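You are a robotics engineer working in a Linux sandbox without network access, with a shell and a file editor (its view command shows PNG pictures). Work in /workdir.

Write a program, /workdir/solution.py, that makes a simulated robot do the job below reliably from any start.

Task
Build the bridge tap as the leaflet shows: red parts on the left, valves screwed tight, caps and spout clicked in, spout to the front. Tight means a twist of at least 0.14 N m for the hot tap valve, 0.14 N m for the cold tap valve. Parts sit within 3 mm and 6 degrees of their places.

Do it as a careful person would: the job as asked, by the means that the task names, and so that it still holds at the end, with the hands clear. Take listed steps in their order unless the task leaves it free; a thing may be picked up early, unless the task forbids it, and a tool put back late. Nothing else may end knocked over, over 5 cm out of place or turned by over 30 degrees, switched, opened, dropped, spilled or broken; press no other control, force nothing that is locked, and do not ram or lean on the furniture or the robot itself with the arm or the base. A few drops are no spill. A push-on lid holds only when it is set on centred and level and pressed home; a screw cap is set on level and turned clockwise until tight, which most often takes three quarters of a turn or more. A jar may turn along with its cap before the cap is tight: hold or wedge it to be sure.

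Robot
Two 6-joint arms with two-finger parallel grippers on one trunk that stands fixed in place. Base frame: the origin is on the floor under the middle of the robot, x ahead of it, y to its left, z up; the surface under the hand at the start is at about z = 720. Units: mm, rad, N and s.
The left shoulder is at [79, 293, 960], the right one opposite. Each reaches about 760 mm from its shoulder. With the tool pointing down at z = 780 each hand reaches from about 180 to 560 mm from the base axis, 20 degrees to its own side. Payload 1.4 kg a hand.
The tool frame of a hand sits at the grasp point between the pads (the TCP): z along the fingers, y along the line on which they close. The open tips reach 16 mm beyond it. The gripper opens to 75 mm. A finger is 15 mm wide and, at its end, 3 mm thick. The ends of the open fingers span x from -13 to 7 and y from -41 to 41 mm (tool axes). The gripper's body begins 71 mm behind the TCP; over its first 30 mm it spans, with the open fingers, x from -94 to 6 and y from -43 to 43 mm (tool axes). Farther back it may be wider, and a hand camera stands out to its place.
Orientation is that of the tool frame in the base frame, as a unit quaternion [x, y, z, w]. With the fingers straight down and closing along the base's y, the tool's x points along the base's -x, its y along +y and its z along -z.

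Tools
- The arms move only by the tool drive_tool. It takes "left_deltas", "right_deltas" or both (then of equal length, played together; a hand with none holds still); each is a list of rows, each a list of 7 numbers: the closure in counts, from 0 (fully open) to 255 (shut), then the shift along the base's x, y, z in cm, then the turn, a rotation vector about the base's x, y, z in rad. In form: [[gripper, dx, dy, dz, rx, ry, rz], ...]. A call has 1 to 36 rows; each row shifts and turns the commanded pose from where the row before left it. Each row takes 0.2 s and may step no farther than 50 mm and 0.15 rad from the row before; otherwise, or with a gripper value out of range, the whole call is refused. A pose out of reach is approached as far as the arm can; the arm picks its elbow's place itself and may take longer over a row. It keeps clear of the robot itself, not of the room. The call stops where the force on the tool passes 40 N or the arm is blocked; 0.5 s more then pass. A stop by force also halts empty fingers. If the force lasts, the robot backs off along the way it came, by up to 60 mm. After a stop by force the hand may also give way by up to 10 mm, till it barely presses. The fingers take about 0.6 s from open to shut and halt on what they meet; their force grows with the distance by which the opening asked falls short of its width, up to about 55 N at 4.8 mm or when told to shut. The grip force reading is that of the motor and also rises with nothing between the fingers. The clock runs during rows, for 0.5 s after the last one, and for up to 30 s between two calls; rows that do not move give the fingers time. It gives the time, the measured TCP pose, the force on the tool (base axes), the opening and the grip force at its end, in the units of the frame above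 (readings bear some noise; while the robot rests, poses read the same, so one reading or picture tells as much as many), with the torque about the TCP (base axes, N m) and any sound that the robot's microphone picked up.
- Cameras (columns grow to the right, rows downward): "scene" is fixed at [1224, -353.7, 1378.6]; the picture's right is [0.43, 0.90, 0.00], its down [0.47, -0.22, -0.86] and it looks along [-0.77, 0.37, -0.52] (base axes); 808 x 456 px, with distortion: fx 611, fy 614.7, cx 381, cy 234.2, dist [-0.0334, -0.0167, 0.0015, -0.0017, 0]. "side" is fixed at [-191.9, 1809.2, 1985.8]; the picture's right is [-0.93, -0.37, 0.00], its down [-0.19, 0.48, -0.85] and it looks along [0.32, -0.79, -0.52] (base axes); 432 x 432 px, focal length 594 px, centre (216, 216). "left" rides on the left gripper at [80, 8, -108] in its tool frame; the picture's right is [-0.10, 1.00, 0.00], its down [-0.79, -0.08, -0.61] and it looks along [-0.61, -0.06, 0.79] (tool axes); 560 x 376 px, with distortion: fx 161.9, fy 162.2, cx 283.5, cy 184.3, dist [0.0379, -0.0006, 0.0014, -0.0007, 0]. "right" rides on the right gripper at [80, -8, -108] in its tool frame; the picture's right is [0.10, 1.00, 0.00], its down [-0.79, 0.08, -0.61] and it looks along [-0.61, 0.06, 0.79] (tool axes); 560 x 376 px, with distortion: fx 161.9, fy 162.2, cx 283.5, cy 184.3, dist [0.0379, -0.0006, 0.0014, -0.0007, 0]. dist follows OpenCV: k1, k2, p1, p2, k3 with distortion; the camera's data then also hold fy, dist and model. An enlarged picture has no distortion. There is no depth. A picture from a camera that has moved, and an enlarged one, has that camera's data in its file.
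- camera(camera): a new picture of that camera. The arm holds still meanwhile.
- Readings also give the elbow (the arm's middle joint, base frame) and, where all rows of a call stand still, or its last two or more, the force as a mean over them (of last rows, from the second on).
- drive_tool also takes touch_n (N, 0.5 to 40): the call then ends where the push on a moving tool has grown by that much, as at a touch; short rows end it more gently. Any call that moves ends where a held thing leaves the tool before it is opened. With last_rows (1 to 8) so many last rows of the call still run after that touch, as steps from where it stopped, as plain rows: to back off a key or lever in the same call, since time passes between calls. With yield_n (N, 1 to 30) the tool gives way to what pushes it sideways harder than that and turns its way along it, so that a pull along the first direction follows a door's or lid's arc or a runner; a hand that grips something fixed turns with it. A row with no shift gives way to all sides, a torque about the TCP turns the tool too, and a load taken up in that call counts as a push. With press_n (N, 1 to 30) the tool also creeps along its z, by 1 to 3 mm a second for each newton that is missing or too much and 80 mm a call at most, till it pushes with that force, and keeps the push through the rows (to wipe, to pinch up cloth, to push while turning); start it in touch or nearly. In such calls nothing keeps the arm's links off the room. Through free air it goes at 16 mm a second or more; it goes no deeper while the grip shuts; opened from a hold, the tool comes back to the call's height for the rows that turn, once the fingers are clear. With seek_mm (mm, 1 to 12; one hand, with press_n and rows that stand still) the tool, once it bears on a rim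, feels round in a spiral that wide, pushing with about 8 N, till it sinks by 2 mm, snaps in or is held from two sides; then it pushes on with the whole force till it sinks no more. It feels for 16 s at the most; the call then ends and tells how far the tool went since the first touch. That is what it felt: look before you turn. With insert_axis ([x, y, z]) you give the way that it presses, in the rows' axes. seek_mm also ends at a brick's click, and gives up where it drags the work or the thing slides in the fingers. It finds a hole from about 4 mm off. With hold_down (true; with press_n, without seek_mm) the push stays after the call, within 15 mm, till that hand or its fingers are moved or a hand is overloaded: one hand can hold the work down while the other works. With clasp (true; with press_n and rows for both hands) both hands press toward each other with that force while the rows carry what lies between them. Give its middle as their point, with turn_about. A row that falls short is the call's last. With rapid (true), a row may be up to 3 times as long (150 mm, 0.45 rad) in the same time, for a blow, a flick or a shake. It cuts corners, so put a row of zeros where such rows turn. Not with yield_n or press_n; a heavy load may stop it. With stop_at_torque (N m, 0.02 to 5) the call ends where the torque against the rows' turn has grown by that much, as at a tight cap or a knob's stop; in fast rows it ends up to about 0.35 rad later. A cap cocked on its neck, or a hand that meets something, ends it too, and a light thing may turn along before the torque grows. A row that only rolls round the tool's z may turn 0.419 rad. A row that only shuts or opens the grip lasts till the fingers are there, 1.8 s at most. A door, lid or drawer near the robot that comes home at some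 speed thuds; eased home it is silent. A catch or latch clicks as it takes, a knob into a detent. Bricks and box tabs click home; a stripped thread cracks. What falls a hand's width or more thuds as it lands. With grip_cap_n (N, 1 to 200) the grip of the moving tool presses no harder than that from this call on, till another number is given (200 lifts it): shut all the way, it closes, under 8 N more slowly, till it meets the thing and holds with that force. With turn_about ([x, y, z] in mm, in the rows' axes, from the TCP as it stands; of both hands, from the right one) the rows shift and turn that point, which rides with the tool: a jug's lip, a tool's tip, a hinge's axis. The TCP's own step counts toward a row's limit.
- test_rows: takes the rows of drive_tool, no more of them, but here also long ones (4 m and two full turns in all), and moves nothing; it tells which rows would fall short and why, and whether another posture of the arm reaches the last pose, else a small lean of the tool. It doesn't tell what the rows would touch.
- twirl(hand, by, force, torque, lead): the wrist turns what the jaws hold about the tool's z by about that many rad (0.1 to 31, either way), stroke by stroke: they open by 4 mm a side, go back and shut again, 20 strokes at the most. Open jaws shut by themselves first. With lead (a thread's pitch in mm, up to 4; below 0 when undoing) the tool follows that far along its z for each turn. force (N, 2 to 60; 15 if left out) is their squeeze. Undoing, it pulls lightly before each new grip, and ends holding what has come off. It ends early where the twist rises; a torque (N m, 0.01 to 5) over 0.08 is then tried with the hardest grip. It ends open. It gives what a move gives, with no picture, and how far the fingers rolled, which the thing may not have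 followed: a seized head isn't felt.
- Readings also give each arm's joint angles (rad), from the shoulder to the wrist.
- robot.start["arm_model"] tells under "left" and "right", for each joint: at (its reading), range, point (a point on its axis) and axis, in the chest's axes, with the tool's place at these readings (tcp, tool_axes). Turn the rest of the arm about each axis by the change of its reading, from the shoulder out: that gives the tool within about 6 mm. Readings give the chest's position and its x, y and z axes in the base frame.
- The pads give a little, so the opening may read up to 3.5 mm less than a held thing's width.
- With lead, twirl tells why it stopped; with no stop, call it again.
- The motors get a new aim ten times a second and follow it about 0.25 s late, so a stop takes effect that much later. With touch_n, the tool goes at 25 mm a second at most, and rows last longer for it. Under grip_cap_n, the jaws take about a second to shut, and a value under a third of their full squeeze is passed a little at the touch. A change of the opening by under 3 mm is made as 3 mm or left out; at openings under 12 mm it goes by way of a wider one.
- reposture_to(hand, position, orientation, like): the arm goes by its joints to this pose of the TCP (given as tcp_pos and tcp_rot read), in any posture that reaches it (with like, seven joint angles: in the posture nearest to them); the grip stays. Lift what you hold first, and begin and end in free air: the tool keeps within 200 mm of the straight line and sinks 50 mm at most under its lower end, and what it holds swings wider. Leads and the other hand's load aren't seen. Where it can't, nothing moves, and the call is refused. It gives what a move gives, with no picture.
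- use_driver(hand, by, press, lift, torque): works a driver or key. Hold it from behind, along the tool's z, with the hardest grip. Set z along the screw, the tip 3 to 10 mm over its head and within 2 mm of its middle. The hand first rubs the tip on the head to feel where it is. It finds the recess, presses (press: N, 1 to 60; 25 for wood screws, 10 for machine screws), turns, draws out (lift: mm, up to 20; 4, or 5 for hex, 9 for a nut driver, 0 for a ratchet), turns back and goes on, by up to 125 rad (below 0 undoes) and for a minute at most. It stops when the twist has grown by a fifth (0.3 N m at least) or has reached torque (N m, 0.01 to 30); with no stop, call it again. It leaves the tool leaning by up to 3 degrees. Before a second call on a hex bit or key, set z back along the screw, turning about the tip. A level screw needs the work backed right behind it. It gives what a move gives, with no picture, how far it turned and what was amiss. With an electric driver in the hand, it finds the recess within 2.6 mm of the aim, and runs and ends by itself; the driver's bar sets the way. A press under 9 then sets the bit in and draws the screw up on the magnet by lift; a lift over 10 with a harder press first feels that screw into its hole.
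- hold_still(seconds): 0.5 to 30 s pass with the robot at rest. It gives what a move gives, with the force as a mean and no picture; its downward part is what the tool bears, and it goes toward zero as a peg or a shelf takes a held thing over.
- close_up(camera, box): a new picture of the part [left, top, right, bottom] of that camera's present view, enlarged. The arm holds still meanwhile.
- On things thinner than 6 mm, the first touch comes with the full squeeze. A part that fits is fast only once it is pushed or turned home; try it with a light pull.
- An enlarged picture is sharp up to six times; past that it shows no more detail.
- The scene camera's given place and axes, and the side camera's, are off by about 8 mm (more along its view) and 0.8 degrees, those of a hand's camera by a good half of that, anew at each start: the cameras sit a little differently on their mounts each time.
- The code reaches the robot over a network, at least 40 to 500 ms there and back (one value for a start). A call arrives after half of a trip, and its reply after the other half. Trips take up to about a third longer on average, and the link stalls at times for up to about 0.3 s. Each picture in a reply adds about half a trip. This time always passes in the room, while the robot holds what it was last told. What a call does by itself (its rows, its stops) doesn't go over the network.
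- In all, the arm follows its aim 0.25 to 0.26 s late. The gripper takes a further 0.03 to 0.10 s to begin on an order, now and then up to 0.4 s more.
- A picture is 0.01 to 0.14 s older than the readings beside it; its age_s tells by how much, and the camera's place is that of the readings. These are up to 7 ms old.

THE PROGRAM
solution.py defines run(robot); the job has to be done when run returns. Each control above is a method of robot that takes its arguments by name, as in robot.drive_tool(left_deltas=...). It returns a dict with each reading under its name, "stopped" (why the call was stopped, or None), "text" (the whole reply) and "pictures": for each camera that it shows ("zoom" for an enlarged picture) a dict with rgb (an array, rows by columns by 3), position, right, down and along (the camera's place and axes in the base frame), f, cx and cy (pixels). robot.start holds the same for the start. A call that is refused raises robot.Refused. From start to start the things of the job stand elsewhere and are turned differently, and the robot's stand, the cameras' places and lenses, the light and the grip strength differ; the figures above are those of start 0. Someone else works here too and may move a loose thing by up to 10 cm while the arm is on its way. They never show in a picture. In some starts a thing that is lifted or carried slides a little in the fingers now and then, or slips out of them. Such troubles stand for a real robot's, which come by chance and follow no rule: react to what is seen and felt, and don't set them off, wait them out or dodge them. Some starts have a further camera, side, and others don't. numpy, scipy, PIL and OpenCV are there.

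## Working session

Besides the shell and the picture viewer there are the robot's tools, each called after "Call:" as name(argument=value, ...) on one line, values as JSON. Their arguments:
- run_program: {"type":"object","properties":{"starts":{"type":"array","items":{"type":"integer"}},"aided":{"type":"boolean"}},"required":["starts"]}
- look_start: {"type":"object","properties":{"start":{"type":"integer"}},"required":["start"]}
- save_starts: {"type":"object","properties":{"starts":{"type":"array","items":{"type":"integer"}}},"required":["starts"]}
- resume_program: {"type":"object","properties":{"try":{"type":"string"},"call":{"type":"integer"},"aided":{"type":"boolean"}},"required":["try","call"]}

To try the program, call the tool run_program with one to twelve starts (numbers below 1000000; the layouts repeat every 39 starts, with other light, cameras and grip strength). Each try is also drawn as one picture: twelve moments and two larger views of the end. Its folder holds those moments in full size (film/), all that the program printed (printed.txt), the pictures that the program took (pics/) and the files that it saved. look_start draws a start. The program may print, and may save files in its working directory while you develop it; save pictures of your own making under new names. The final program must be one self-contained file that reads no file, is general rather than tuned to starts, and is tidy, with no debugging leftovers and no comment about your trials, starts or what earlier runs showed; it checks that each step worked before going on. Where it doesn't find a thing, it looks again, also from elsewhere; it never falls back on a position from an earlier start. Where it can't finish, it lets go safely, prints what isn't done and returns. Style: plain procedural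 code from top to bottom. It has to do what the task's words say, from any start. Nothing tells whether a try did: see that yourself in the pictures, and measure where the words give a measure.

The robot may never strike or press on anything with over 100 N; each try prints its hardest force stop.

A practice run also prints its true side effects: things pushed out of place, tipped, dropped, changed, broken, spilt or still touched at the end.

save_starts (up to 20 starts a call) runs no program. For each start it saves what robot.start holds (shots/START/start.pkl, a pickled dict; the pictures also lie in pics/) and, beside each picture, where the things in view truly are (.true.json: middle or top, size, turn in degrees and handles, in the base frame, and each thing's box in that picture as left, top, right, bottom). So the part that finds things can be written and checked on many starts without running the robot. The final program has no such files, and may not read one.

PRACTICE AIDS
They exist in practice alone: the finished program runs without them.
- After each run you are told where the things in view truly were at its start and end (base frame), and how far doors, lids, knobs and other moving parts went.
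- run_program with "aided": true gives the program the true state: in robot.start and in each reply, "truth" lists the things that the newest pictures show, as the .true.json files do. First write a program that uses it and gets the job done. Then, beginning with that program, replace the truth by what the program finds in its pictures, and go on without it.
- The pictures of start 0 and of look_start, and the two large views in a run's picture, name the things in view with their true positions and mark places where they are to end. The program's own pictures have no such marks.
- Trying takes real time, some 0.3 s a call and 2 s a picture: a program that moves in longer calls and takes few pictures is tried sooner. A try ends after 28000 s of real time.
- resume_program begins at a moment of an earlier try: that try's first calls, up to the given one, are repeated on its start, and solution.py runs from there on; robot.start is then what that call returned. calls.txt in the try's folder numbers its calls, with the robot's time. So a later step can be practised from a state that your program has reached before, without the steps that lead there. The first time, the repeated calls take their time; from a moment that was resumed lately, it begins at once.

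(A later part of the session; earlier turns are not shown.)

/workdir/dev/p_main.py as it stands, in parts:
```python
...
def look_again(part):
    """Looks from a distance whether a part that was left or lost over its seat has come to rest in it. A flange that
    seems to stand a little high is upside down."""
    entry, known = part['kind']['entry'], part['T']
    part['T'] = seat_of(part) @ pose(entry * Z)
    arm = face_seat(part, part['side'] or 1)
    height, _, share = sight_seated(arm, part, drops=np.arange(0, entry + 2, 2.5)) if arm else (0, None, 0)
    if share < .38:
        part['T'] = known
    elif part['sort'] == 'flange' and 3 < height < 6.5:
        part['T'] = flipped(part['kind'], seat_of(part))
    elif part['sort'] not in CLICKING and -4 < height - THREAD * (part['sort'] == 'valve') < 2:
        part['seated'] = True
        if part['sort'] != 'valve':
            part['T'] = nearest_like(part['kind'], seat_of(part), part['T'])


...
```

```bash
cd /workdir/dev; sed -i 's/and 3 < height < 6.5:/and 3 < height < 7.5:/' p_main.py; python3 build.py; cat build.py; wc -l final.py; awk 'length>125' final.py | wc -l; cat p_arm.py
```

```text
2291 lines; longest 138 ['log(']
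import re,ast
order='math solid fit arm parts see plan hold work find stage start main'.split()
head=open('/workdir/dev/head.txt').read()
out=[]
for n in order:
    L=[l for l in open('/workdir/dev/p_%s.py'%n).read().split('\n') if not l.endswith('# dev') and not re.match(r'from p_\w+ import \*',l)]
    out.append('\n'.join(L).strip('\n'))
s=head+'\n\n\n'.join(out)+'\n'
ast.parse(s)
open('/workdir/dev/final.py','w').write(s)
print(len(s.split('\n')),'lines; longest',max(map(len,s.split('\n'))), [w for w in('log(','show(','mark(','trace(','hooks') if re.search(r'\b'+re.escape(w),s)])
2290 final.py
16
from p_fit import *

# ---------------------------------------------------------------- the arms

# Joints: yaw, shoulder, elbow, wrist pitch, wrist yaw, roll. At zero the upper arm stands up and the tool points down.
LINKS = np.array([[20, 0, 0], [0, 0, 264], [245, 0, 60], [0, 0, -74], [0, 0, 0], [-44, 0, -166.3]])
AXES = np.array([Z, Y, Y, Y, X, Z])
LOWEST = np.array([-2.58, -1.53, -1.53, -3.10, -1.53, -2.05])
HIGHEST = np.array([2.58, 2.05, 1.48, -.035, 1.53, 2.05])
ZERO = np.array([0, 0, 1, 1, 1, 0]) * np.pi / 2
SIGNS = dict(left=np.array([-1, 1, 1, 1, 1, 1]), right=np.array([1, 1, 1, 1, -1, -1]))
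FRICTION = np.array([.009, .0035, .012, .012, .0145, .0135])  # by how much a sliding joint trails its command
LEVERAGE = np.array([0, 5.5e-5, 1.3e-5, 7e-5, 0, 0])  # and how much more for each mm that the hand stands out from it
DROOP = np.array([.0008, .003, .003, .001, -.001, .0008])
STIFFNESS = np.array([80, 80, 80, 10, 10, 10]) * 1000.0
FLIP = np.diag([-1., 1, -1])

ARMS = {}
WORLD = dict(clicked=False, stopped=None)


def forward(arm, q):
    """The tool's pose for these joints, and how its point and turn change with each."""
    R, p, points, axes = np.eye(3), arm['hub'], [], []
    for angle, axis, link in zip(q, AXES, LINKS):
        points.append(p)
        axes.append(R @ axis)
        R = R @ rot(axis * angle)
        p = p + R @ link
    return pose(p, R @ FLIP), np.c_[np.cross(axes, p - np.array(points)), axes].T


def inverse(arm, T):
    """The joints for one pose or many; not a number where the arm is too short."""
    R = T[..., :3, :3] @ FLIP
    w = T[..., :3, 3] - R @ LINKS[5] - arm['hub']
    yaw = np.arctan2(w[..., 1], w[..., 0])
    c, s = np.cos(yaw)[..., None], np.sin(yaw)[..., None]
    ahead, aside = c * R[..., 0, :] + s * R[..., 1, :], c * R[..., 1, :] - s * R[..., 0, :]
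    pitch = wrap(np.arctan2(ahead[..., 2], R[..., 2, 2]) + 1) - 1
    r = np.hypot(w[..., 0], w[..., 1]) - LINKS[0, 0] - LINKS[3, 2] * np.sin(pitch)
    z = w[..., 2] - LINKS[3, 2] * np.cos(pitch)
    upper, fore = LINKS[1, 2], np.linalg.norm(LINKS[2])
    with np.errstate(invalid='ignore'):
        bend = np.arccos((r * r + z * z - upper ** 2 - fore ** 2) / (2 * upper * fore))
    shoulder = np.arctan2(r, z) - np.arctan2(fore * np.sin(bend), upper + fore * np.cos(bend))
    elbow = bend - np.arctan2(LINKS[2, 0], LINKS[2, 2])
    return np.stack([yaw, shoulder, elbow, pitch - shoulder - elbow, -np.arcsin(np.clip(aside[..., 2], -1, 1)),
                     np.arctan2(aside[..., 0], aside[..., 1])], -1)


def listen(reply):
    """Notes whether a part has snapped home, or popped out again."""
    for line in reply['text'].split('\n'):
        for sound in re.findall('snap|click|pop', line.partition('heard')[2]):
            WORLD['clicked'] = sound != 'pop'
    return reply


def take_readings(reply):
    for hand, arm in ARMS.items():
        q = (np.array(reply[hand + '_joint angles'])[[0, 1, 3, 4, 5, 6]] - ZERO) * SIGNS[hand]
        T, J = forward(arm, q)
        arm['q'] = q + np.linalg.pinv(J[:3]) @ (reply[hand + '_tcp_pos'] - T[:3, 3])
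        arm['gap'] = reply[hand + '_finger_gap']
        arm['force'] = np.r_[reply[hand + '_contact_force'], reply[hand + '_torque']]
    WORLD['reply'] = listen(reply)
    return reply


def set_up_arms(robot):
    WORLD['robot'] = robot
    chest = np.array(robot.start['chest position'], float)
    for hand, y in (('left', 300), ('right', -300)):
        ARMS[hand] = dict(hand=hand, hub=chest.round() + [60, y, 0], grip=0, slack=np.zeros((2, 6)), load=None)
    take_readings(robot.start)
    for arm in ARMS.values():
        arm['aim'] = forward(arm, arm['q'])[0]


def send(arm, aims, **options):
    """Plays commanded joint sets, one a row (more rows where a step is too long). Tells whether all were played."""
    rows, last = [], arm['aim']
    for q in aims:
        T = forward(arm, np.clip(q, LOWEST + .005, HIGHEST - .005))[0]
        shift, turn = T[:3, 3] - last[:3, 3], rotvec(T[:3, :3] @ last[:3, :3].T)
        count = int(max(np.linalg.norm(shift) / 49, np.linalg.norm(turn) / .147)) + 1
        rows += [[arm['grip']] + (np.r_[shift / 10, turn] / count).tolist()] * count
        last = T
    arm['aim'] = last
    for part in np.array_split(rows, (len(rows) + 35) // 36):
        part = [[int(row[0])] + row[1:].tolist() for row in part]
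        reply = take_readings(WORLD['robot'].drive_tool(**{arm['hand'] + '_deltas': part}, **options))
        WORLD['stopped'] = reply['stopped']
        if reply['stopped'] or 'out of reach' in reply['text']:
            regain(arm)
            return False
    return True


def regain(arm):
    """After a stop or a row that fell short, gives the arm a known command again."""
    T = forward(arm, np.clip(at_rest(arm, arm['q']), LOWEST + .005, HIGHEST - .005))[0]
    try:
        reply = take_readings(WORLD['robot'].reposture_to(
            hand=arm['hand'], position=T[:3, 3].tolist(), orientation=Rotation.from_matrix(T[:3, :3]).as_quat().tolist(),
            like=list(WORLD['reply'][arm['hand'] + '_joint angles'])))
        arm['aim'] = forward(arm, arm['q'])[0] if reply['stopped'] else T
    except WORLD['robot'].Refused:
        arm['aim'] = forward(arm, arm['q'])[0]


def command(arm, q, side=0, push=np.zeros(6)):
    """What to command so that the joints come to q, each sliding to the given side (0: at rest) against its friction,
    while the tool bears its load and puts a force and torque (N, N mm) on the work."""
    T, J = forward(arm, q)
    load = np.zeros(6)
    if arm['load']:
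        weight, centre = arm['load']
        load = weight * J.T @ np.r_[Z, np.cross(T[:3, :3] @ centre, Z)] / STIFFNESS
    levers = J.T @ np.r_[Z, np.cross(T[:3, :3] @ [-44, 0, -110], Z)]
    band = FRICTION + LEVERAGE * np.abs(levers) + .06 * np.abs(load) + (arm['slack'][0] - arm['slack'][1]) / 2
    return q - DROOP + arm['slack'].mean(0) + side * band + load + J.T @ push / STIFFNESS


def at_rest(arm, q):
    """The command that leaves the joints at q. Under a load it lets friction bear a share, to stay near the tool."""
    lead = np.linalg.norm((forward(arm, command(arm, q))[0] - forward(arm, q)[0])[:3, 3])
    return command(arm, q, np.clip((lead - 35) / 30, 0, .75) * np.array([0, 1, .4, .5, 0, 0]))


def follow(arm, path, learn=True, push=np.zeros(6), **options):
    """Takes the joints through a path, and learns their friction from where they end."""
    if not np.isfinite(path).all():
        return False
    side, last, aims = np.zeros(6), arm['q'], []
    for q in path:
        side = np.clip(side + (q - last) / .0012, -1, 1)
        aims.append(command(arm, q, side, push))
        last = q
    before = arm['q']  # dev
    done = send(arm, aims + aims[-1:] * 2 + [at_rest(arm, last)], **options)
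    trace(arm, before, last, side, aims[-1], learn, len(aims))  # dev
    if done and learn:
        miss = np.clip(last - arm['q'], -.012, .012) * .2
        arm['slack'] = np.clip(arm['slack'] + miss * np.array([side > .99, side < -.99]), -.012, .012)
    return done


def eased(count):
    t = np.arange(1, count + 1) / count
    return t * t * (3 - 2 * t)
```

```bash
cd /workdir/dev; cat p_plan.py; cat wrapper.py hooks.py
```

```text
from p_see import *

# ---------------------------------------------------------------- room for the hand

SAFE_LOW = LOWEST + [.1, .1, .58, .1, .12, .12]
SAFE_HIGH = HIGHEST - [.1, .1, .1, .08, .12, .12]
FRAME = [box(-60, 183, -470, 470, 775, 922, False), box(-60, 162, -450, 450, 792, 903, False)]  # with and without leeway
FRAME += [box(0, 135, y - 70, y + 70, 885, 1030, False) for y in (-300, 300)]
CLEATS = box(-64, 64, -150, 150, BOARD - 10, BOARD + 8, False)
BENCH = [box(-900, 900, -1200, 1200, TABLE - 60, TABLE, False), box(-185, 145, -400, 400, TABLE - 20, BOARD, False),
         hull([(x + (z + 48) * .2, y, z) for x in (175, 400) for y in (-700, 700) for z in (-48, 260)], False)]
RISE = 50  # how far the hand stands off before and after a grip
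WIDE, NARROW = 17, 9  # by how much the fingers open beyond a part's width


def placed(part):
    return moved(part['kind']['solids'], part['T'])


def things(*but):
    """What stands on the bench and the deck, but for the given parts and those that are held."""
    solids, but = moved(DECK[1:], WORLD['deck']), but + tuple(arm['part'] for arm in ARMS.values())
    for part in WORLD['parts']:
        if part['T'] is not None:
            solids = solids + part['rest'] + ([] if any(part is other for other in but) else placed(part))
    return solids


def deck_block():
    return moved([DECK[0], CLEATS], WORLD['deck'])


def surroundings(*but):
    """All that a hand must keep off."""
    return FRAME + moved(BENCH, WORLD['deck']) + deck_block() + things(*but)


def partner(arm):
    return ARMS['left' if arm['hand'] == 'right' else 'right']


def hand_solids(arm):
    return moved(make_gripper(arm['gap']), tool(arm), False)


def carried(arm):
    return tool(arm) @ arm['held']


def burden(arm):
    """The solids of a hand that holds a part, with those of the part."""
    return hand_solids(arm) + moved(arm['part']['kind']['solids'], carried(arm)) if arm['part'] else []


def feelers(gap):
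    return FEELERS[:, :3] + np.outer(FEELERS[:, 3] * gap, Y)


def room(poses, gaps, solids):
    """For tool poses: how much more room than needed the finger tips have, and the rest of the hand."""
    spare = np.empty((len(poses), len(FEELERS)))
    for k in range(0, len(poses), 150):
        T = poses[k:k + 150]
        points = apply(T, FEELERS[:, :3]) + (FEELERS[:, 3] * gaps[k:k + 150, None])[..., None] * T[:, None, :3, 1]
        spare[k:k + 150] = distance(solids, points, 52) - FEELERS[:, 4]
    tips = FEELERS[:, 2] > -5
    return spare[:, tips].min(1), spare[:, ~tips].min(1)


def room_at(T, gap, solids):
    return min(room(T[None], np.array([gap]), solids))[0]


def wrist_room(arm, poses, solids):
    """For tool poses: how much more room than needed the motor has that juts from the wrist."""
    roll = np.nan_to_num(joints(arm, poses)[:, 5:])
    jut = poses[:, :3, 0] * np.cos(roll) + poses[:, :3, 1] * np.sin(roll)
    return distance(solids, apply(poses, LINKS[5]) - 55 * jut, 70) - 44


def comfort(q):
    """How well the arm likes these joints: minus infinity near a limit or out of reach."""
    margin = np.minimum(q - SAFE_LOW, SAFE_HIGH - q)
    score = -8 * np.maximum(0, .25 - margin).sum(-1) - 3 * q[..., 4] ** 2 - .5 * q[..., 5] ** 2
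    score -= 25 * np.maximum(0, -.72 - q[..., 2])
    return np.where((margin > 0).all(-1), score, -np.inf)


def opening(width, leeway=WIDE):
    return np.minimum(width + leeway, 75)


def way_off(T):
    """The way in which an open hand at pose (or poses) T leaves a part: upward, but in the plane of the fingers."""
    way = Z - T[..., :3, 1] * T[..., 2:3, 1]
    return way / (np.linalg.norm(way, axis=-1, keepdims=True) + 1e-9)


def backed(T, by):
    T = T.copy()
    T[..., :3, 3] += by * way_off(T)
    return T


def blindness(arm, poses, aims, solids):
    """For tool poses: by how much the camera's line of sight to an aim falls short of passing the solids by 10 mm."""
    eyes = apply(poses, arm['lens'][:3, 3])
    lines = eyes[:, None] + np.linspace(.05, .72, 12)[:, None] * (aims - eyes)[:, None]
    return 10 - np.maximum(0, distance(solids, lines, 10).min(1))


def rate_holds(part, T, rise, solids, allowed=True, give=0):
    """Rates each way of holding a part at pose T (0 at best), for a hand that also goes straight up from there by
    rise and may lack give (mm) of the room it wants. Gives the scores and the tool's poses, each by hand and hold.
    Without solids, only the reach counts."""
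    kind = part['kind']
    poses = (T @ kind['turns'])[None] @ kind['holds'][:, None]
    lever = np.cross(apply(T, kind['centre']) - poses[..., :3, 3] - poses[..., :3, :3] @ PAD, Z)
    strain = kind['weight'] * (np.abs((lever * poses[..., :3, 1]).sum(-1)) / 40 + .5 * np.hypot(*poses[..., :2, 2].T).T)
    for failed in part['failures']:
        strain += 25 * np.maximum(0, (poses * failed)[..., :3, :3].sum((-1, -2)) - 2.7)
    allowed = np.broadcast_to(allowed, (2, len(poses)))
    own = moved(kind['solids'], T)
    checks = [(0, NARROW, solids, np.inf), (0, WIDE + 3, own, np.inf), (.3 * rise, NARROW, solids, np.inf),
              (.3 * rise, WIDE + 3, own, np.inf), (rise, WIDE, solids + own, np.inf), (0, WIDE + 3, solids, 7)]
    scores = np.full((2,) + poses.shape[:2], -np.inf)
    for arm, score, some in zip(ARMS.values(), scores, allowed):
        stations = poses[some], shifted(poses[some], rise * Z), backed(poses[some], rise)
        score[some] = np.min([comfort(joints(arm, S)) for S in stations], axis=0) - strain[some]
        spare = np.full(score.shape, 10.)
        for height, leeway, others, cost in checks if solids else ():
            k = np.nonzero(score > -30)
            if len(k[0]):
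                tips, rest = room(backed(poses[k], height), opening(kind['widths'][k[0]], leeway), others)
                rest = np.minimum(rest, wrist_room(arm, backed(poses[k], height), others))
                spare[k] = np.minimum(spare[k], rest)
                lack = np.maximum(0, -np.minimum(tips, rest))
                score[k] -= np.where(lack > give, cost, 2 * lack)
        k = np.nonzero(score > -30)
        if solids and len(k[0]):
            score[k] -= .5 * blindness(arm, backed(poses[k], .8 * rise), apply(poses[k], PAD), solids)
        score[:] = np.where(score > -30, score + 6 * np.sqrt(np.maximum(spare, 0) / 10) - 6, -np.inf)
    return scores.max(2), poses[np.arange(len(poses)), scores.argmax(2)]


# ---------------------------------------------------------------- moves

JOINT_STEP = np.array([.075, .075, .09, .13, .14, .16])


def glide(arm, goal, pace=14, learn=True):
    """Takes the tool along a straight line, by pace (mm) a row on average."""
    start = tool(arm)
    length = np.linalg.norm((goal - start)[:3, 3]) + 200 * np.linalg.norm(rotvec(goal[:3, :3] @ start[:3, :3].T))
    path = joints(arm, np.array([between(start, goal, t) for t in eased(int(length / pace) + 2)]))
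    return follow(arm, path, learn)


def steer(arm, goal, within=(1.2, 1.5, .025, .025), point=PAD, along=Z, tries=8):
    """Corrects the tool till a point of it is within bounds (sideways, height, tilt, turn), by as few joints as will
    do, the wrist first. Sideways is measured across the direction along."""
    weigh = np.diag(1 / np.array(within)[[0, 0, 1, 2, 2, 3]])
    weigh[:2, 2] = -along[:2] / along[2] / within[0]
    for attempt in range(tries + 1):
        T = tool(arm)
        miss = weigh @ np.r_[apply(goal, point) - apply(T, point), rotvec(goal[:3, :3] @ T[:3, :3].T)]
        if np.abs(np.r_[np.hypot(*miss[:2]), miss[2:]]).max() < 1 or attempt == tries:
            log('steer', attempt, miss)  # dev
            return attempt < tries
        J = weigh @ rates(arm, point)
        for used in ([3, 4, 5], [0, 3, 4, 5], [1, 3, 4, 5], [0, 1, 3, 4, 5], [0, 1, 2, 3, 4, 5]):
            step = np.zeros(6)
            step[used] = np.linalg.solve(J[:, used].T @ J[:, used] + 100 * np.eye(len(used)), J[:, used].T @ miss)
            if np.abs(miss - J @ step).max() < .6:
                break
        step *= min(1, .06 / np.abs(step).max())
        if not follow(arm, [arm['q'] + step * t for t in eased(1 + int(np.abs(step).max() / .02))]):
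            return False


def rates(arm, point):
    """How a point of the tool, and its turn, change with each joint."""
    T = tool(arm)
    steps = [tool(arm, arm['q'] + step) for step in np.eye(6) * 1e-4]
    return np.array([np.r_[apply(S, point) - apply(T, point), rotvec(S[:3, :3] @ T[:3, :3].T)] for S in steps]).T * 1e4


def swing_round(arm, axis, angle, pace, **options):
    """Takes the tool round the upright axis through a point."""
    T = tool(arm)
    poses = np.array([turned(T, Z * angle * t, axis) for t in eased(int(abs(angle) / pace) + 2)])
    return follow(arm, joints(arm, poses), False, **options)


def raised(arm, T, height):
    """Joints for a pose lifted to a height, clear of the frame and drawn toward the arm as far as its reach asks."""
    points = apply(T, feelers(arm['gap']))
    T = shifted(T, X * (205 - points[points[:, 2] < 920, 0].min(initial=205)))
    inward = unit((arm['hub'] - T[:3, 3]) * [1, 1, 0])
    lift = max(0, height - T[2, 3])
    for share, pull in [(1, d) for d in range(0, 121, 15)] + [(.6, 0), (.6, 30), (.3, 0), (.3, 15)]:
        q = joints(arm, shifted(T, share * lift * Z + pull * inward))
        if ((q > LOWEST + [.05, .05, .45, .05, .05, .05]) & (q < HIGHEST - .05)).all():
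            return q
    return joints(arm, T)


def route(stations, haste):
    """Rows of joints that run through these stations without a halt, slowly at both ends."""
    stations = np.array(stations)
    marks = np.r_[0, np.cumsum((np.abs(np.diff(stations, axis=0)) / JOINT_STEP).max(1) / haste + 1e-6)]
    at = eased(int(marks[-1] * 1.15) + 3) * marks[-1]
    return np.array([np.interp(at, marks, column) for column in stations.T]).T


def find_way(arm, goal, heights):
    """Rows of joints to a pose, by the first of these heights over the deck that keeps the hand and what it holds
    well clear of everything. If none does, the hand first backs away, or comes in from farther back."""
    start, end = tool(arm), joints(arm, goal)
    solids = surroundings() + (burden(partner(arm)) or hand_solids(partner(arm)))
    points, needs = feelers(arm['gap']), FEELERS[:, 4]
    if arm['part']:
        load = apply(arm['held'], arm['part']['kind']['skin'])
        points, needs = np.r_[points, load], np.r_[needs, np.ones(len(load))]
    best = None
    for come, leave, height in itertools.product((0, 60), (0, 50, 100), WORLD['deck'][2, 3] + np.array(heights)):
        A, B = start @ pose(-leave * Z), goal @ pose(-come * Z)
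        stations = np.array([arm['q'], joints(arm, A), raised(arm, A, height), raised(arm, B, height), joints(arm, B), end])
        if come + leave and not ((stations > LOWEST) & (stations < HIGHEST)).all():
            continue
        path = route(stations, .7 if arm['part'] else 1)
        poses = np.array([tool(arm, q) for pair in zip((np.r_[[arm['q']], path[:-1]] + path) / 2, path) for q in pair])
        spare = np.minimum((distance(solids, apply(poses, points), 65) - needs).min(1), wrist_room(arm, poses, solids))
        away = [np.linalg.norm((poses - T)[:, :2, 3], axis=1) for T in (start, goal)]
        wanted = np.minimum(22, np.minimum(min(spare[0], 22) - 2 + away[0] * .4, min(spare[-1], 22) - 2 + away[1] * .4))
        if best is None or (spare - wanted).min() > best[0] + 1:
            best = (spare - wanted).min(), path
        if best[0] >= -(come + leave > 0):
            break
    log('travel', arm['hand'], goal[:3, 3], 'rows', len(best[1]), 'spare', best[0])  # dev
    return best[1]


def travel(arm, goal):
    """Takes the hand to a pose; by a higher way if it is stopped on the first. Tells whether it got there."""
    for heights in ([0, 60, 100, 140, 180, 230, 290, 360], [230, 290, 360]) if np.isfinite(joints(arm, goal)).all() else ():
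        if follow(arm, find_way(arm, goal, heights)) or np.abs(arm['q'] - joints(arm, goal)).max() < .04:
            return True
    return False


def park(arm):
    side = np.sign(arm['hub'][1])
    goal = tool_pose([270, side * 470, WORLD['deck'][2, 3] + 220], side * .65, .25)
    if np.linalg.norm((tool(arm) - goal)[:3, 3]) > 40:
        travel(arm, goal)


def take_turn(hand):
    """Gives the arm that is to work next, with the other out of its way unless that one holds something."""
    if not partner(ARMS[hand])['part']:
        park(partner(ARMS[hand]))
    return ARMS[hand]


def overlook(arm, points, over):
    """The tool pose, near the point over or short of it, from which most of the points show, and from nearest."""
    gripper = make_gripper(75)
    places = over + np.array(list(itertools.product(np.arange(-360, 41, 30), (-50, 0, 50), (0, 50))))
    poses = np.array([tool_pose(p, share * heading(p - arm['hub']), pitch) for share in (.3, .8)
                      for pitch in np.arange(7) * .17 for p in places if p[0] > 230])
    scores = comfort(joints(arm, poses))
    usable = np.flatnonzero(scores > -15)
    spare = np.minimum(*room(poses[usable], np.full(len(usable), 75), surroundings() + burden(partner(arm))))
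    for k in usable[spare > 12]:
        own = apply(inv(poses[k]), points)
        shown = (np.abs(pixels(arm, arm['lens'], own) / arm['size'] - .5) < .48).all(1)
        shown &= ~hidden(gripper, own, arm['lens'][:3, 3])
        scores[k] += 100 + 100 * shown.mean() - np.linalg.norm(own - arm['lens'][:3, 3], axis=1).mean() / 12
    log('overlook', arm['hand'], over, poses[scores.argmax()][:3, 3], np.arccos(-poses[scores.argmax()][2, 2]), scores.max())  # dev
    return poses[scores.argmax()] if scores.max() > 0 else None


def counts(gap):
    return int(np.clip(255 * (1 - gap / 75), 0, 255))


def set_gap(arm, gap):
    """Opens the fingers to a gap; 0 shuts them with all their force."""
    arm['grip'] = counts(gap)
    send(arm, [at_rest(arm, arm['q'])] * 2)
import sys; sys.path.insert(0,'/workdir/dev')
import hooks, p_main
def run(robot):
    p_main.run(hooks.Proxy(robot))
import numpy as np, os, pickle, cv2, time
S=dict(calls=0,n=0,file=None,t=0,quiet=False)
np.set_printoptions(precision=2,suppress=True,linewidth=200)
def log(*a):
    if S['quiet']: return
    s='[%d %.0f] '%(S['calls'],S['t'])+' '.join(('%.2f'%x if isinstance(x,(float,np.floating)) else str(x)) for x in a)
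    if S['file']: S['file'].write(s+'\n');S['file'].flush()
    else: print(s)
def show(view,items,label):
    S['n']+=1;log('#%d'%S['n'],label)
    if not S['file']: return
    import dbg
    os.makedirs('v',exist_ok=True)
    im=np.ascontiguousarray(dbg.draw(view,items,view.get('hand',()) if 'fingers' not in label else (),gap=7)[::-1,::-1])
    for c,w in(((0,0,0),3),((255,255,255),1)): cv2.putText(im,'%d %s'%(S['n'],label),(3,14),0,.45,c,w)
    cv2.imwrite('v/%03d.jpg'%S['n'],im[:,:,::-1],[1,88])
    keep={k:v for k,v in view.items() if k in('T','f','c','q','tool','gap')};keep['call']=S['calls']
    pickle.dump((dict(keep,png=cv2.imencode('.png',view['rgb'].astype(np.uint8))[1]),[T for _,T in items],label),open('v/%03d.pkl'%S['n'],'wb'))
def trace(arm,before,goal,side,aim,learn,rows):
    if S['file']:
        with open('trace.pkl','ab') as f: pickle.dump(dict(call=S['calls'],hand=arm['hand'],before=before,goal=goal,side=side,aim=aim,learn=learn,rows=rows,q=arm['q'],load=arm['load'],part=arm.get('part') and arm['part']['name'],slack=arm['slack'],force=arm['force']),f)
def mark(tag):
    import p_arm,p_parts
    log('MARK',tag,'cpu %.0f'%time.process_time())
    if not S['file']: return
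    os.makedirs('m',exist_ok=True)
    W={k:v for k,v in p_arm.WORLD.items() if k not in('robot','reply','views')}
    class P(pickle.Pickler):
        def persistent_id(s,o):
            for k,v in p_parts.KINDS.items():
                if o is v: return k
    with open('m/%04d.pkl'%S['calls'],'wb') as f: P(f).dump((W,p_arm.ARMS,S['n'],tag))
def restore(path,robot=None):
    import p_arm,p_parts
    class U(pickle.Unpickler):
        def persistent_load(s,k): return p_parts.KINDS[k]
    W,A,S['n'],tag=U(open(path,'rb')).load()
    [(p.setdefault('rest',[]),p.setdefault('lay',[])) for p in W['parts']]
    p_arm.WORLD.update(W,robot=robot);p_arm.ARMS.update(A);[a.update(aim0=a['aim']) for a in A.values()];S['calls']=int(os.path.basename(path)[:4])
SEEN={}
def watch(truth):
    import p_arm
    held=[a['part']['sort'] for a in p_arm.ARMS.values() if a.get('part')]
    out=[]
    for t in (truth['things'] if isinstance(truth,dict) else truth):
        if 'centre' not in t: continue
        n=t['name'];p=np.array(list(t['centre'])+[t.get('tilt',0)],float)
        if any(h in n for h in held): continue
        twin=any(w in n for w in('flange','shroud','handle'))
        old=SEEN.setdefault(n,[])
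        d=[np.abs(p-o).max() for o in old]
        if d and min(d)>1.5: out.append('%s %s y%.0f'%(n,p.round(1),t.get('yaw',0)))
        if not d or min(d)>1.5: SEEN[n]=old+[p] if twin else [p]
    if out: log('TRUTH',*out)
class Proxy:
    def __init__(s,robot): s.r=robot;s.start=robot.start;s.Refused=robot.Refused;S['file']=open('log.txt','w');S['truth']=robot.start.get('truth')
    def __getattr__(s,k):
        f=getattr(s.r,k)
        def call(**o):
            r=f(**o);S['calls']+=1;S['t']=r.get('time_s',S['t'])
            if 'truth' in r and r['truth']: S['truth']=r['truth'];watch(r['truth'])
            extra=[l for l in r['text'].split('\n') if 'reach' in l or not l.startswith(('left','right','chest','time','stops so far'))]
            if k!='close_up' and (extra or r.get('stopped')): log('REPLY',extra,[r[h+x] for h in('left','right') for x in('_contact_force','_torque')] if r.get('stopped') else '',[x for x in r if 'sound' in x])
            return r
        return call
```

```bash
cd /workdir/dev; cat head.txt; awk 'length>120 {print FILENAME": "FNR": "length": "$0}' final.py; cat p_solid.py
```

```text
"""Builds the bridge tap.

Each hand's camera is calibrated on the deck, and the loose parts are found by fitting their outlines to its pictures.
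Every part is then picked, turned over or passed on where need be, steered onto its seat by eye and checked there.
"""
final.py: 493: 121:             hand=arm['hand'], position=T[:3, 3].tolist(), orientation=Rotation.from_matrix(T[:3, :3]).as_quat().tolist(),
final.py: 550: 122:         solids.append(lathe([(9.9, 0, 1), (9.9, 30.5, 0), (7, 34, 1), (5.4, 34, 1), (5.4, 10, 0), (0, 10, 0)], (0, y, 0)))
final.py: 561: 128:     return [lathe([(9.65, -75, 0), (9.65, 75, 0)], (0, 0, 40.2), Y), lathe(boss), lathe(pillar, 90 * Y), lathe(pillar, -90 * Y)]
final.py: 572: 126:     spoke = [(3.9, 11.35, 0), (3.2, 20, 0)] + [(5.53 * np.cos(a), 25.63 + 5.53 * np.sin(a), 0) for a in (-.5, 0, .5, 1, 1.57)]
final.py: 608: 126: CAP = [(0, 0, 0), (10.3, 0, 1), (11, .85, 1), (11, 9.75, 1), (9.3, 10.95, 0), (8.85, 10.96, 1), (5.5, 12.4, 0), (0, 13.15, 0)]
final.py: 611: 126: BOSS_ENDS = [(56.5, pose([-4 * way, 0, 51], rot(Y * way * np.pi / 2)), -37.5, 37.5, np.pi / 2, -np.pi / 2) for way in (1, -1)]
final.py: 646: 126:         corners = [(x, side * (gap / 2 + y), z) for y in (2, 25) for x, z in ((6.5, -40), (-54, -40), (6.5, -71), (-94, -71))]
final.py: 655: 121:         for z, thick, room in ((15.6, 2.8, 1), (8, 4.2, 1.5), (0, 5.6, 2.5), (-11, 7.6, 3), (-25, 13.5, 4), (-40, 20, 5),
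final.py: 754: 126:         found = slide(solids, turned(T, twist, apply(T, pivot)), views[0], radius, pivot, screens, 3, 1 if len(twists) else 2)
final.py: 767: 127:     T, share = max((seek(fingers, S, [view], [8, 8, 8, .006, .002, .006], PAD, radius=18) for S in nearer), key=lambda f: f[1])
final.py: 802: 121: FRAME = [box(-60, 183, -470, 470, 775, 922, False), box(-60, 162, -450, 450, 792, 903, False)]  # with and without leeway
final.py: 1022: 124:         stations = np.array([arm['q'], joints(arm, A), raised(arm, A, height), raised(arm, B, height), joints(arm, B), end])
final.py: 1039: 124:     for heights in ([0, 60, 100, 140, 180, 230, 290, 360], [230, 290, 360]) if np.isfinite(joints(arm, goal)).all() else ():
final.py: 1296: 125:     under = [p for p in WORLD['parts'] if p['seated'] and p is not part and (p is part['base'] or p['base'] is part['base'])]
final.py: 1343: 125:     play, turns = (.15, [0, -20, 20]) if kind['order'] == 6 else (.6, [0, -8, 8, -16, 16] if part['sort'] in SQUARE else [0])
final.py: 1346: 123:     T, share, _ = max((fit(kind['solids'], T, [view], [play, play, 2, tilt, tilt, .2], None, screens, 10) for T in starts),
final.py: 1386: 130:         if aside < .4 * kind['catch'] * slack and off[2] < hover + 5 and (askew < slack * np.array([.03, .03, 1.5 * turn])).all():
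final.py: 1462: 122:         glide(arm, shifted(nearest_like(part['kind'], seat, carried(arm)), (rest + 2) * Z) @ inv(arm['held']), 3.5, False)
final.py: 1465: 124:     forces = (10, 16, 22) if sort == 'bush' else (10, 16, 22, 28, 34, 40, 46, 46) if sort in CLICKING else (3, 5, 8, 12, 18)
final.py: 1544: 136:                 plans.append((min(len(run), 27) + .2 * spare - 6 * pitch, hand, pitch, angles[run[-1] - spare], angles[run[0] + spare]))
final.py: 1554: 128:     poses = [round_valve(seat, STEM + height, start + (end - start) * t, pitch) for t in eased(int(abs(end - start) / .12) + 2)]
final.py: 1584: 131:         goal = round_valve(seat, NUT + max(height, 0), middle + wrap(heading(part['T'][:3, 0]) + flats - middle, np.pi / 3), pitch)
final.py: 1684: 121:     xx, yy, xy = (cv2.GaussianBlur((a * b).sum(2) * weight, (0, 0), 7 / CELL) for a, b in ((dx, dx), (dy, dy), (dx, dy)))
final.py: 1723: 138:     if sort != 'valve' and not large and over_board(at_height(view, apply(T, kind['middle']), BOARD))[0] < -5 < (T - WORLD['deck'])[0, 3]:
final.py: 1857: 128:             goal = overlook(ARMS[hand], plan_grid(middle, half, 40).reshape(-1, 3) + 20, [x + ahead, y + side + aside, z + 200])
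final.py: 1900: 123:             room_left, inside = cv2.split(sample(maps, ((spots[:, None] + points[:, :2] - plan[0, 0, :2]) / 5)[..., ::-1]))
final.py: 1949: 129:                              (380, 450), (-50, 50), (210, 280), (.3, .7, 1.1, 1.5), (.5, .9, 1.3, 1.7), np.arange(-2, 3) * .75)])
final.py: 1975: 124:     plan = dict(score=score, arm=arms[h], grip=grips[h, k], width=kind['widths'][k], meeting=None, last=(h, k), stand=stand)
final.py: 1980: 121:                 start[1 - h], gives, takes = rate_meeting(part, arms[h], inv(part['T']) @ grips[h, k], kind['widths'][k])
final.py: 2044: 121:         return dict(name={1: 'hot ', -1: 'cold ', 0: ''}[side] + sort, sort=sort, kind=KINDS[sort], base=base, side=side,
final.py: 2109: 128:             miss = apply(camera_pose(arm, np.array(q), arm['errors']) @ seen, DECK_CORNERS) - apply(WORLD['deck'], DECK_CORNERS)
final.py: 2174: 124:         if pick(arm, part, plan['grip'], plan['width']) and (not plan['meeting'] or hand_over(arm, hold, *plan['meeting'])):
final.py: 2210: 130:     T, share = max((seek(solids, body['T'] @ pose(R=rot(Y * tilt)), [view], [3, 3, 3, .004, .03, .004], np.zeros(3), view['hand'])
from p_math import *

# ---------------------------------------------------------------- solids and their outlines

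def lathe(profile, origin=(0, 0, 0), axis=Z, seen=True):
    """A turned solid. The profile runs anticlockwise through (radius, height, is the corner a visible line)."""
    a = np.array(profile, float)
    d = np.diff(a[:, :2], axis=0)
    length = np.linalg.norm(d, axis=1)
    along = d / length[:, None]
    normal = np.c_[along[:, 1], -along[:, 0]]
    T = pose(origin, rot(swing(Z, axis)))
    mid = (a[:, 1].max() + a[:, 1].min()) / 2
    return dict(T=T, rz=a[:, :2], line=a[:, 2] > 0, along=along, normal=normal, length=length, seen=seen,
                level=(normal * a[:-1, :2]).sum(1), middle=apply(T, [0, 0, mid]),
                reach=np.hypot(a[:, 0], a[:, 1] - mid).max())


def hull(points, seen=True, lined=True):
    """The convex solid round these points. Without lined, only its silhouette shows."""
    points = np.array(points, float)
    h = ConvexHull(points)
    face, corner = np.nonzero(h.neighbors > np.arange(len(h.neighbors))[:, None])
    other = h.neighbors[face, corner]
    bent = (h.equations[face, :3] * h.equations[other, :3]).sum(1) < .9999
    face, corner, other = face[bent], corner[bent], other[bent]
    middle = points.mean(0)
    return dict(T=np.eye(4), normal=h.equations[:, :3], level=-h.equations[:, 3], seen=seen, lined=lined,
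                start=points[h.simplices[face, (corner + 1) % 3]], end=points[h.simplices[face, (corner + 2) % 3]],
                faces=np.c_[face, other], middle=middle, reach=np.linalg.norm(points - middle, axis=1).max())


def box(x0, x1, y0, y1, z0, z1, seen=True):
    return hull([(x, y, z) for x in (x0, x1) for y in (y0, y1) for z in (z0, z1)], seen)


def moved(solids, T, seen=True):
    return [dict(s, T=T @ s['T'], middle=apply(T, s['middle']), seen=seen and s['seen']) for s in solids]


def spread(lengths, step):
    """For pieces of these lengths: the piece and the fraction along it of evenly spaced samples."""
    count = np.maximum(1, np.round(lengths / step)).astype(int)
    piece = np.repeat(np.arange(len(count)), count)
    return piece, (np.arange(len(piece)) - (np.cumsum(count) - count)[piece] + .5) / count[piece]


def solid_outline(s, eye, step):
    """Points, tangents and outward directions of the lines that one solid shows to an eye (its own frame)."""
    if 'rz' not in s:
        facing = (s['normal'] @ eye > s['level'])[s['faces']].sum(1)
        shown = facing > 0 if s['lined'] else facing == 1
        start, run = s['start'][shown], (s['end'] - s['start'])[shown]
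        length = np.linalg.norm(run, axis=1)
        i, t = spread(length, step)
        return start[i] + t[:, None] * run[i], (run / length[:, None])[i], s['normal'][s['faces'][shown]].sum(1)[i]
    rz, normal = s['rz'], s['normal']
    away, bearing = np.hypot(eye[0], eye[1]), heading(eye)
    i, t = spread(2 * np.pi * rz[:, 0], step)
    angle = 2 * np.pi * t
    before, after = np.maximum(i - 1, 0), np.minimum(i, len(normal) - 1)
    if np.allclose(rz[0], rz[-1]):
        before = (i - 1) % len(normal)
    front = [normal[k, 0] * away * np.cos(angle) + normal[k, 1] * eye[2] > s['level'][k] for k in (before, after)]
    keep = ((front[0] != front[1]) | (s['line'][i] & front[0])) & (rz[i, 0] > 1) & (i < len(rz) - 1)
    rings = np.c_[rz[i], angle, np.zeros((len(i), 2)), np.ones(len(i)), normal[before] + normal[after]][keep]
    with np.errstate(divide='ignore', invalid='ignore'):
        graze = (s['level'] - normal[:, 1] * eye[2]) / (normal[:, 0] * away)
    k = np.flatnonzero((np.abs(graze) < 1) & (normal[:, 0] > 0) & (s['length'] > .4 * step))
    i, t = spread(s['length'][k], step)
    k = k[i]
    flank = np.c_[rz[k] + s['along'][k] * (t * s['length'][k])[:, None], np.arccos(graze[k]), s['along'][k],
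                  np.zeros(len(k)), normal[k]]
    r, z, angle, dr, dz, around, nr, nz = np.r_[rings, flank, flank * [1, 1, -1, 1, 1, 1, 1, 1]].T
    c, n = np.cos(angle + bearing), np.sin(angle + bearing)
    return np.c_[r * c, r * n, z], np.c_[dr * c - around * n, dr * n + around * c, dz], np.c_[nr * c, nr * n, nz]


def hidden(solids, points, eye):
    """Which points have one of the solids between them and the eye."""
    out = np.zeros(len(points), bool)
    rays = eye - points
    span = np.linalg.norm(rays, axis=1)
    rays = rays / span[:, None]
    for s in solids:
        to = s['middle'] - points
        ahead = np.clip((to * rays).sum(1), 0, span)
        k = np.flatnonzero(~out & (((to - ahead[:, None] * rays) ** 2).sum(1) < s['reach'] ** 2))
        if not len(k):
            continue
        p, d = apply(inv(s['T']), points[k]), rays[k] @ s['T'][:3, :3]
        with np.errstate(divide='ignore', invalid='ignore'):
            if 'rz' in s:
                nr, nz = s['normal'].T
                g, h = s['level'] - nz * p[:, 2:], -nz * d[:, 2:]
                a = nr ** 2 * (d[:, :2] ** 2).sum(1)[:, None] - h * h
                b = nr ** 2 * (p[:, :2] * d[:, :2]).sum(1)[:, None] - g * h
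                c = nr ** 2 * (p[:, :2] ** 2).sum(1)[:, None] - g * g
                root = np.sqrt(b * b - a * c + 1e-9)
                for t in ((-b - root) / a, (-b + root) / a):
                    r = np.hypot(p[:, :1] + t * d[:, :1], p[:, 1:2] + t * d[:, 1:2]) - s['rz'][:-1, 0]
                    z = p[:, 2:] + t * d[:, 2:] - s['rz'][:-1, 1]
                    on = r * s['along'][:, 0] + z * s['along'][:, 1]
                    hit = (t > 0) & (t < span[k, None]) & (on >= 0) & (on <= s['length']) & (abs(r * nr + z * nz) < .05)
                    out[k] |= hit.any(1)
            else:
                rate = d @ s['normal'].T
                t = (s['level'] - p @ s['normal'].T) / (rate + 1e-12)
                enter, leave = np.where(rate < 0, t, 0).max(1), np.where(rate >= 0, t, 1e9).min(1)
                out[k] |= (enter < leave) & (enter < span[k])
    return out


def outline(solids, T, view, screens=(), gap=6):
    """The visible lines of a thing at pose T, about gap pixels apart: points and tangents in the thing's frame."""
    eye = apply(inv(T), view['T'][:3, 3])
    found = []
    for s in solids:
        if s['seen']:
            step = gap * max(np.linalg.norm(s['middle'] - eye), 90) / view['f']
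            p, t, n = solid_outline(s, apply(inv(s['T']), eye), step)
            found.append(np.c_[apply(s['T'], p), t @ s['T'][:3, :3].T, n @ s['T'][:3, :3].T])
    found = np.concatenate(found)
    found = found[in_view(view, apply(T, found[:, :3]), 3)]
    lifted = found[:, :3] + .25 * found[:, 6:]
    found = found[~hidden(list(solids) + moved(screens, inv(T)), lifted, eye)]
    return found[:, :3], found[:, 3:6]


def project(view, points):
    c = apply(inv(view['T']), points)
    return c[..., :2] / np.maximum(c[..., 2:], 1) * view['f'] + view['c'], c[..., 2]


def in_view(view, points, margin=0):
    uv, depth = project(view, points)
    return (depth > 20) & (uv >= margin).all(-1) & (uv <= np.array(view['rgb'].shape[1::-1]) - 1 - margin).all(-1)


def distance(solids, points, far=40):
    """How far points are from the nearest of the solids (below 0 inside one), up to far."""
    flat = points.reshape(-1, 3)
    out = np.full(len(flat), float(far))
    low, high = flat.min(0), flat.max(0)
    for s in solids:
        span = s['reach'] + far
        if (s['middle'] < low - span).any() or (s['middle'] > high + span).any():
            continue
        k = np.flatnonzero(((flat - s['middle']) ** 2).sum(1) < span ** 2)
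        p = apply(inv(s['T']), flat[k])
        if 'rz' in s:
            r, z = np.hypot(p[:, :1], p[:, 1:2]) - s['rz'][:-1, 0], p[:, 2:] - s['rz'][:-1, 1]
            on = r * s['along'][:, 0] + z * s['along'][:, 1]
            off = r * s['normal'][:, 0] + z * s['normal'][:, 1]
            d = np.sqrt((off ** 2 + (on - np.clip(on, 0, s['length'])) ** 2).min(1))
            rise = s['along'][:, 1] * s['length']
            d[(((z >= 0) != (z >= rise)) & (off * rise < 0)).sum(1) % 2 == 1] *= -1
        else:
            d = (p @ s['normal'].T - s['level']).max(1)
        out[k] = np.minimum(out[k], d)
    return out.reshape(points.shape[:-1])


def skin(solids, step):
    """Points about a step apart over the solids: on the edges of flat-sided ones, all round turned ones."""
    found = []
    for s in solids:
        if 'rz' in s:
            i, t = spread(s['length'], step)
            ring = np.r_[s['rz'][i] + s['along'][i] * (t * s['length'][i])[:, None], s['rz'][s['line']]]
            i, t = spread(2 * np.pi * ring[:, 0], step)
            p = np.c_[ring[i, 0] * np.cos(2 * np.pi * t), ring[i, 0] * np.sin(2 * np.pi * t), ring[i, 1]]
        else:
            run = s['end'] - s['start']
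            i, t = spread(np.linalg.norm(run, axis=1), step)
            p = np.r_[s['start'], s['end'], s['start'][i] + t[:, None] * run[i]]
        found.append(apply(s['T'], p))
    found = np.concatenate(found)
    return found[np.unique(np.round(found / (.6 * step)), axis=0, return_index=True)[1]]
```

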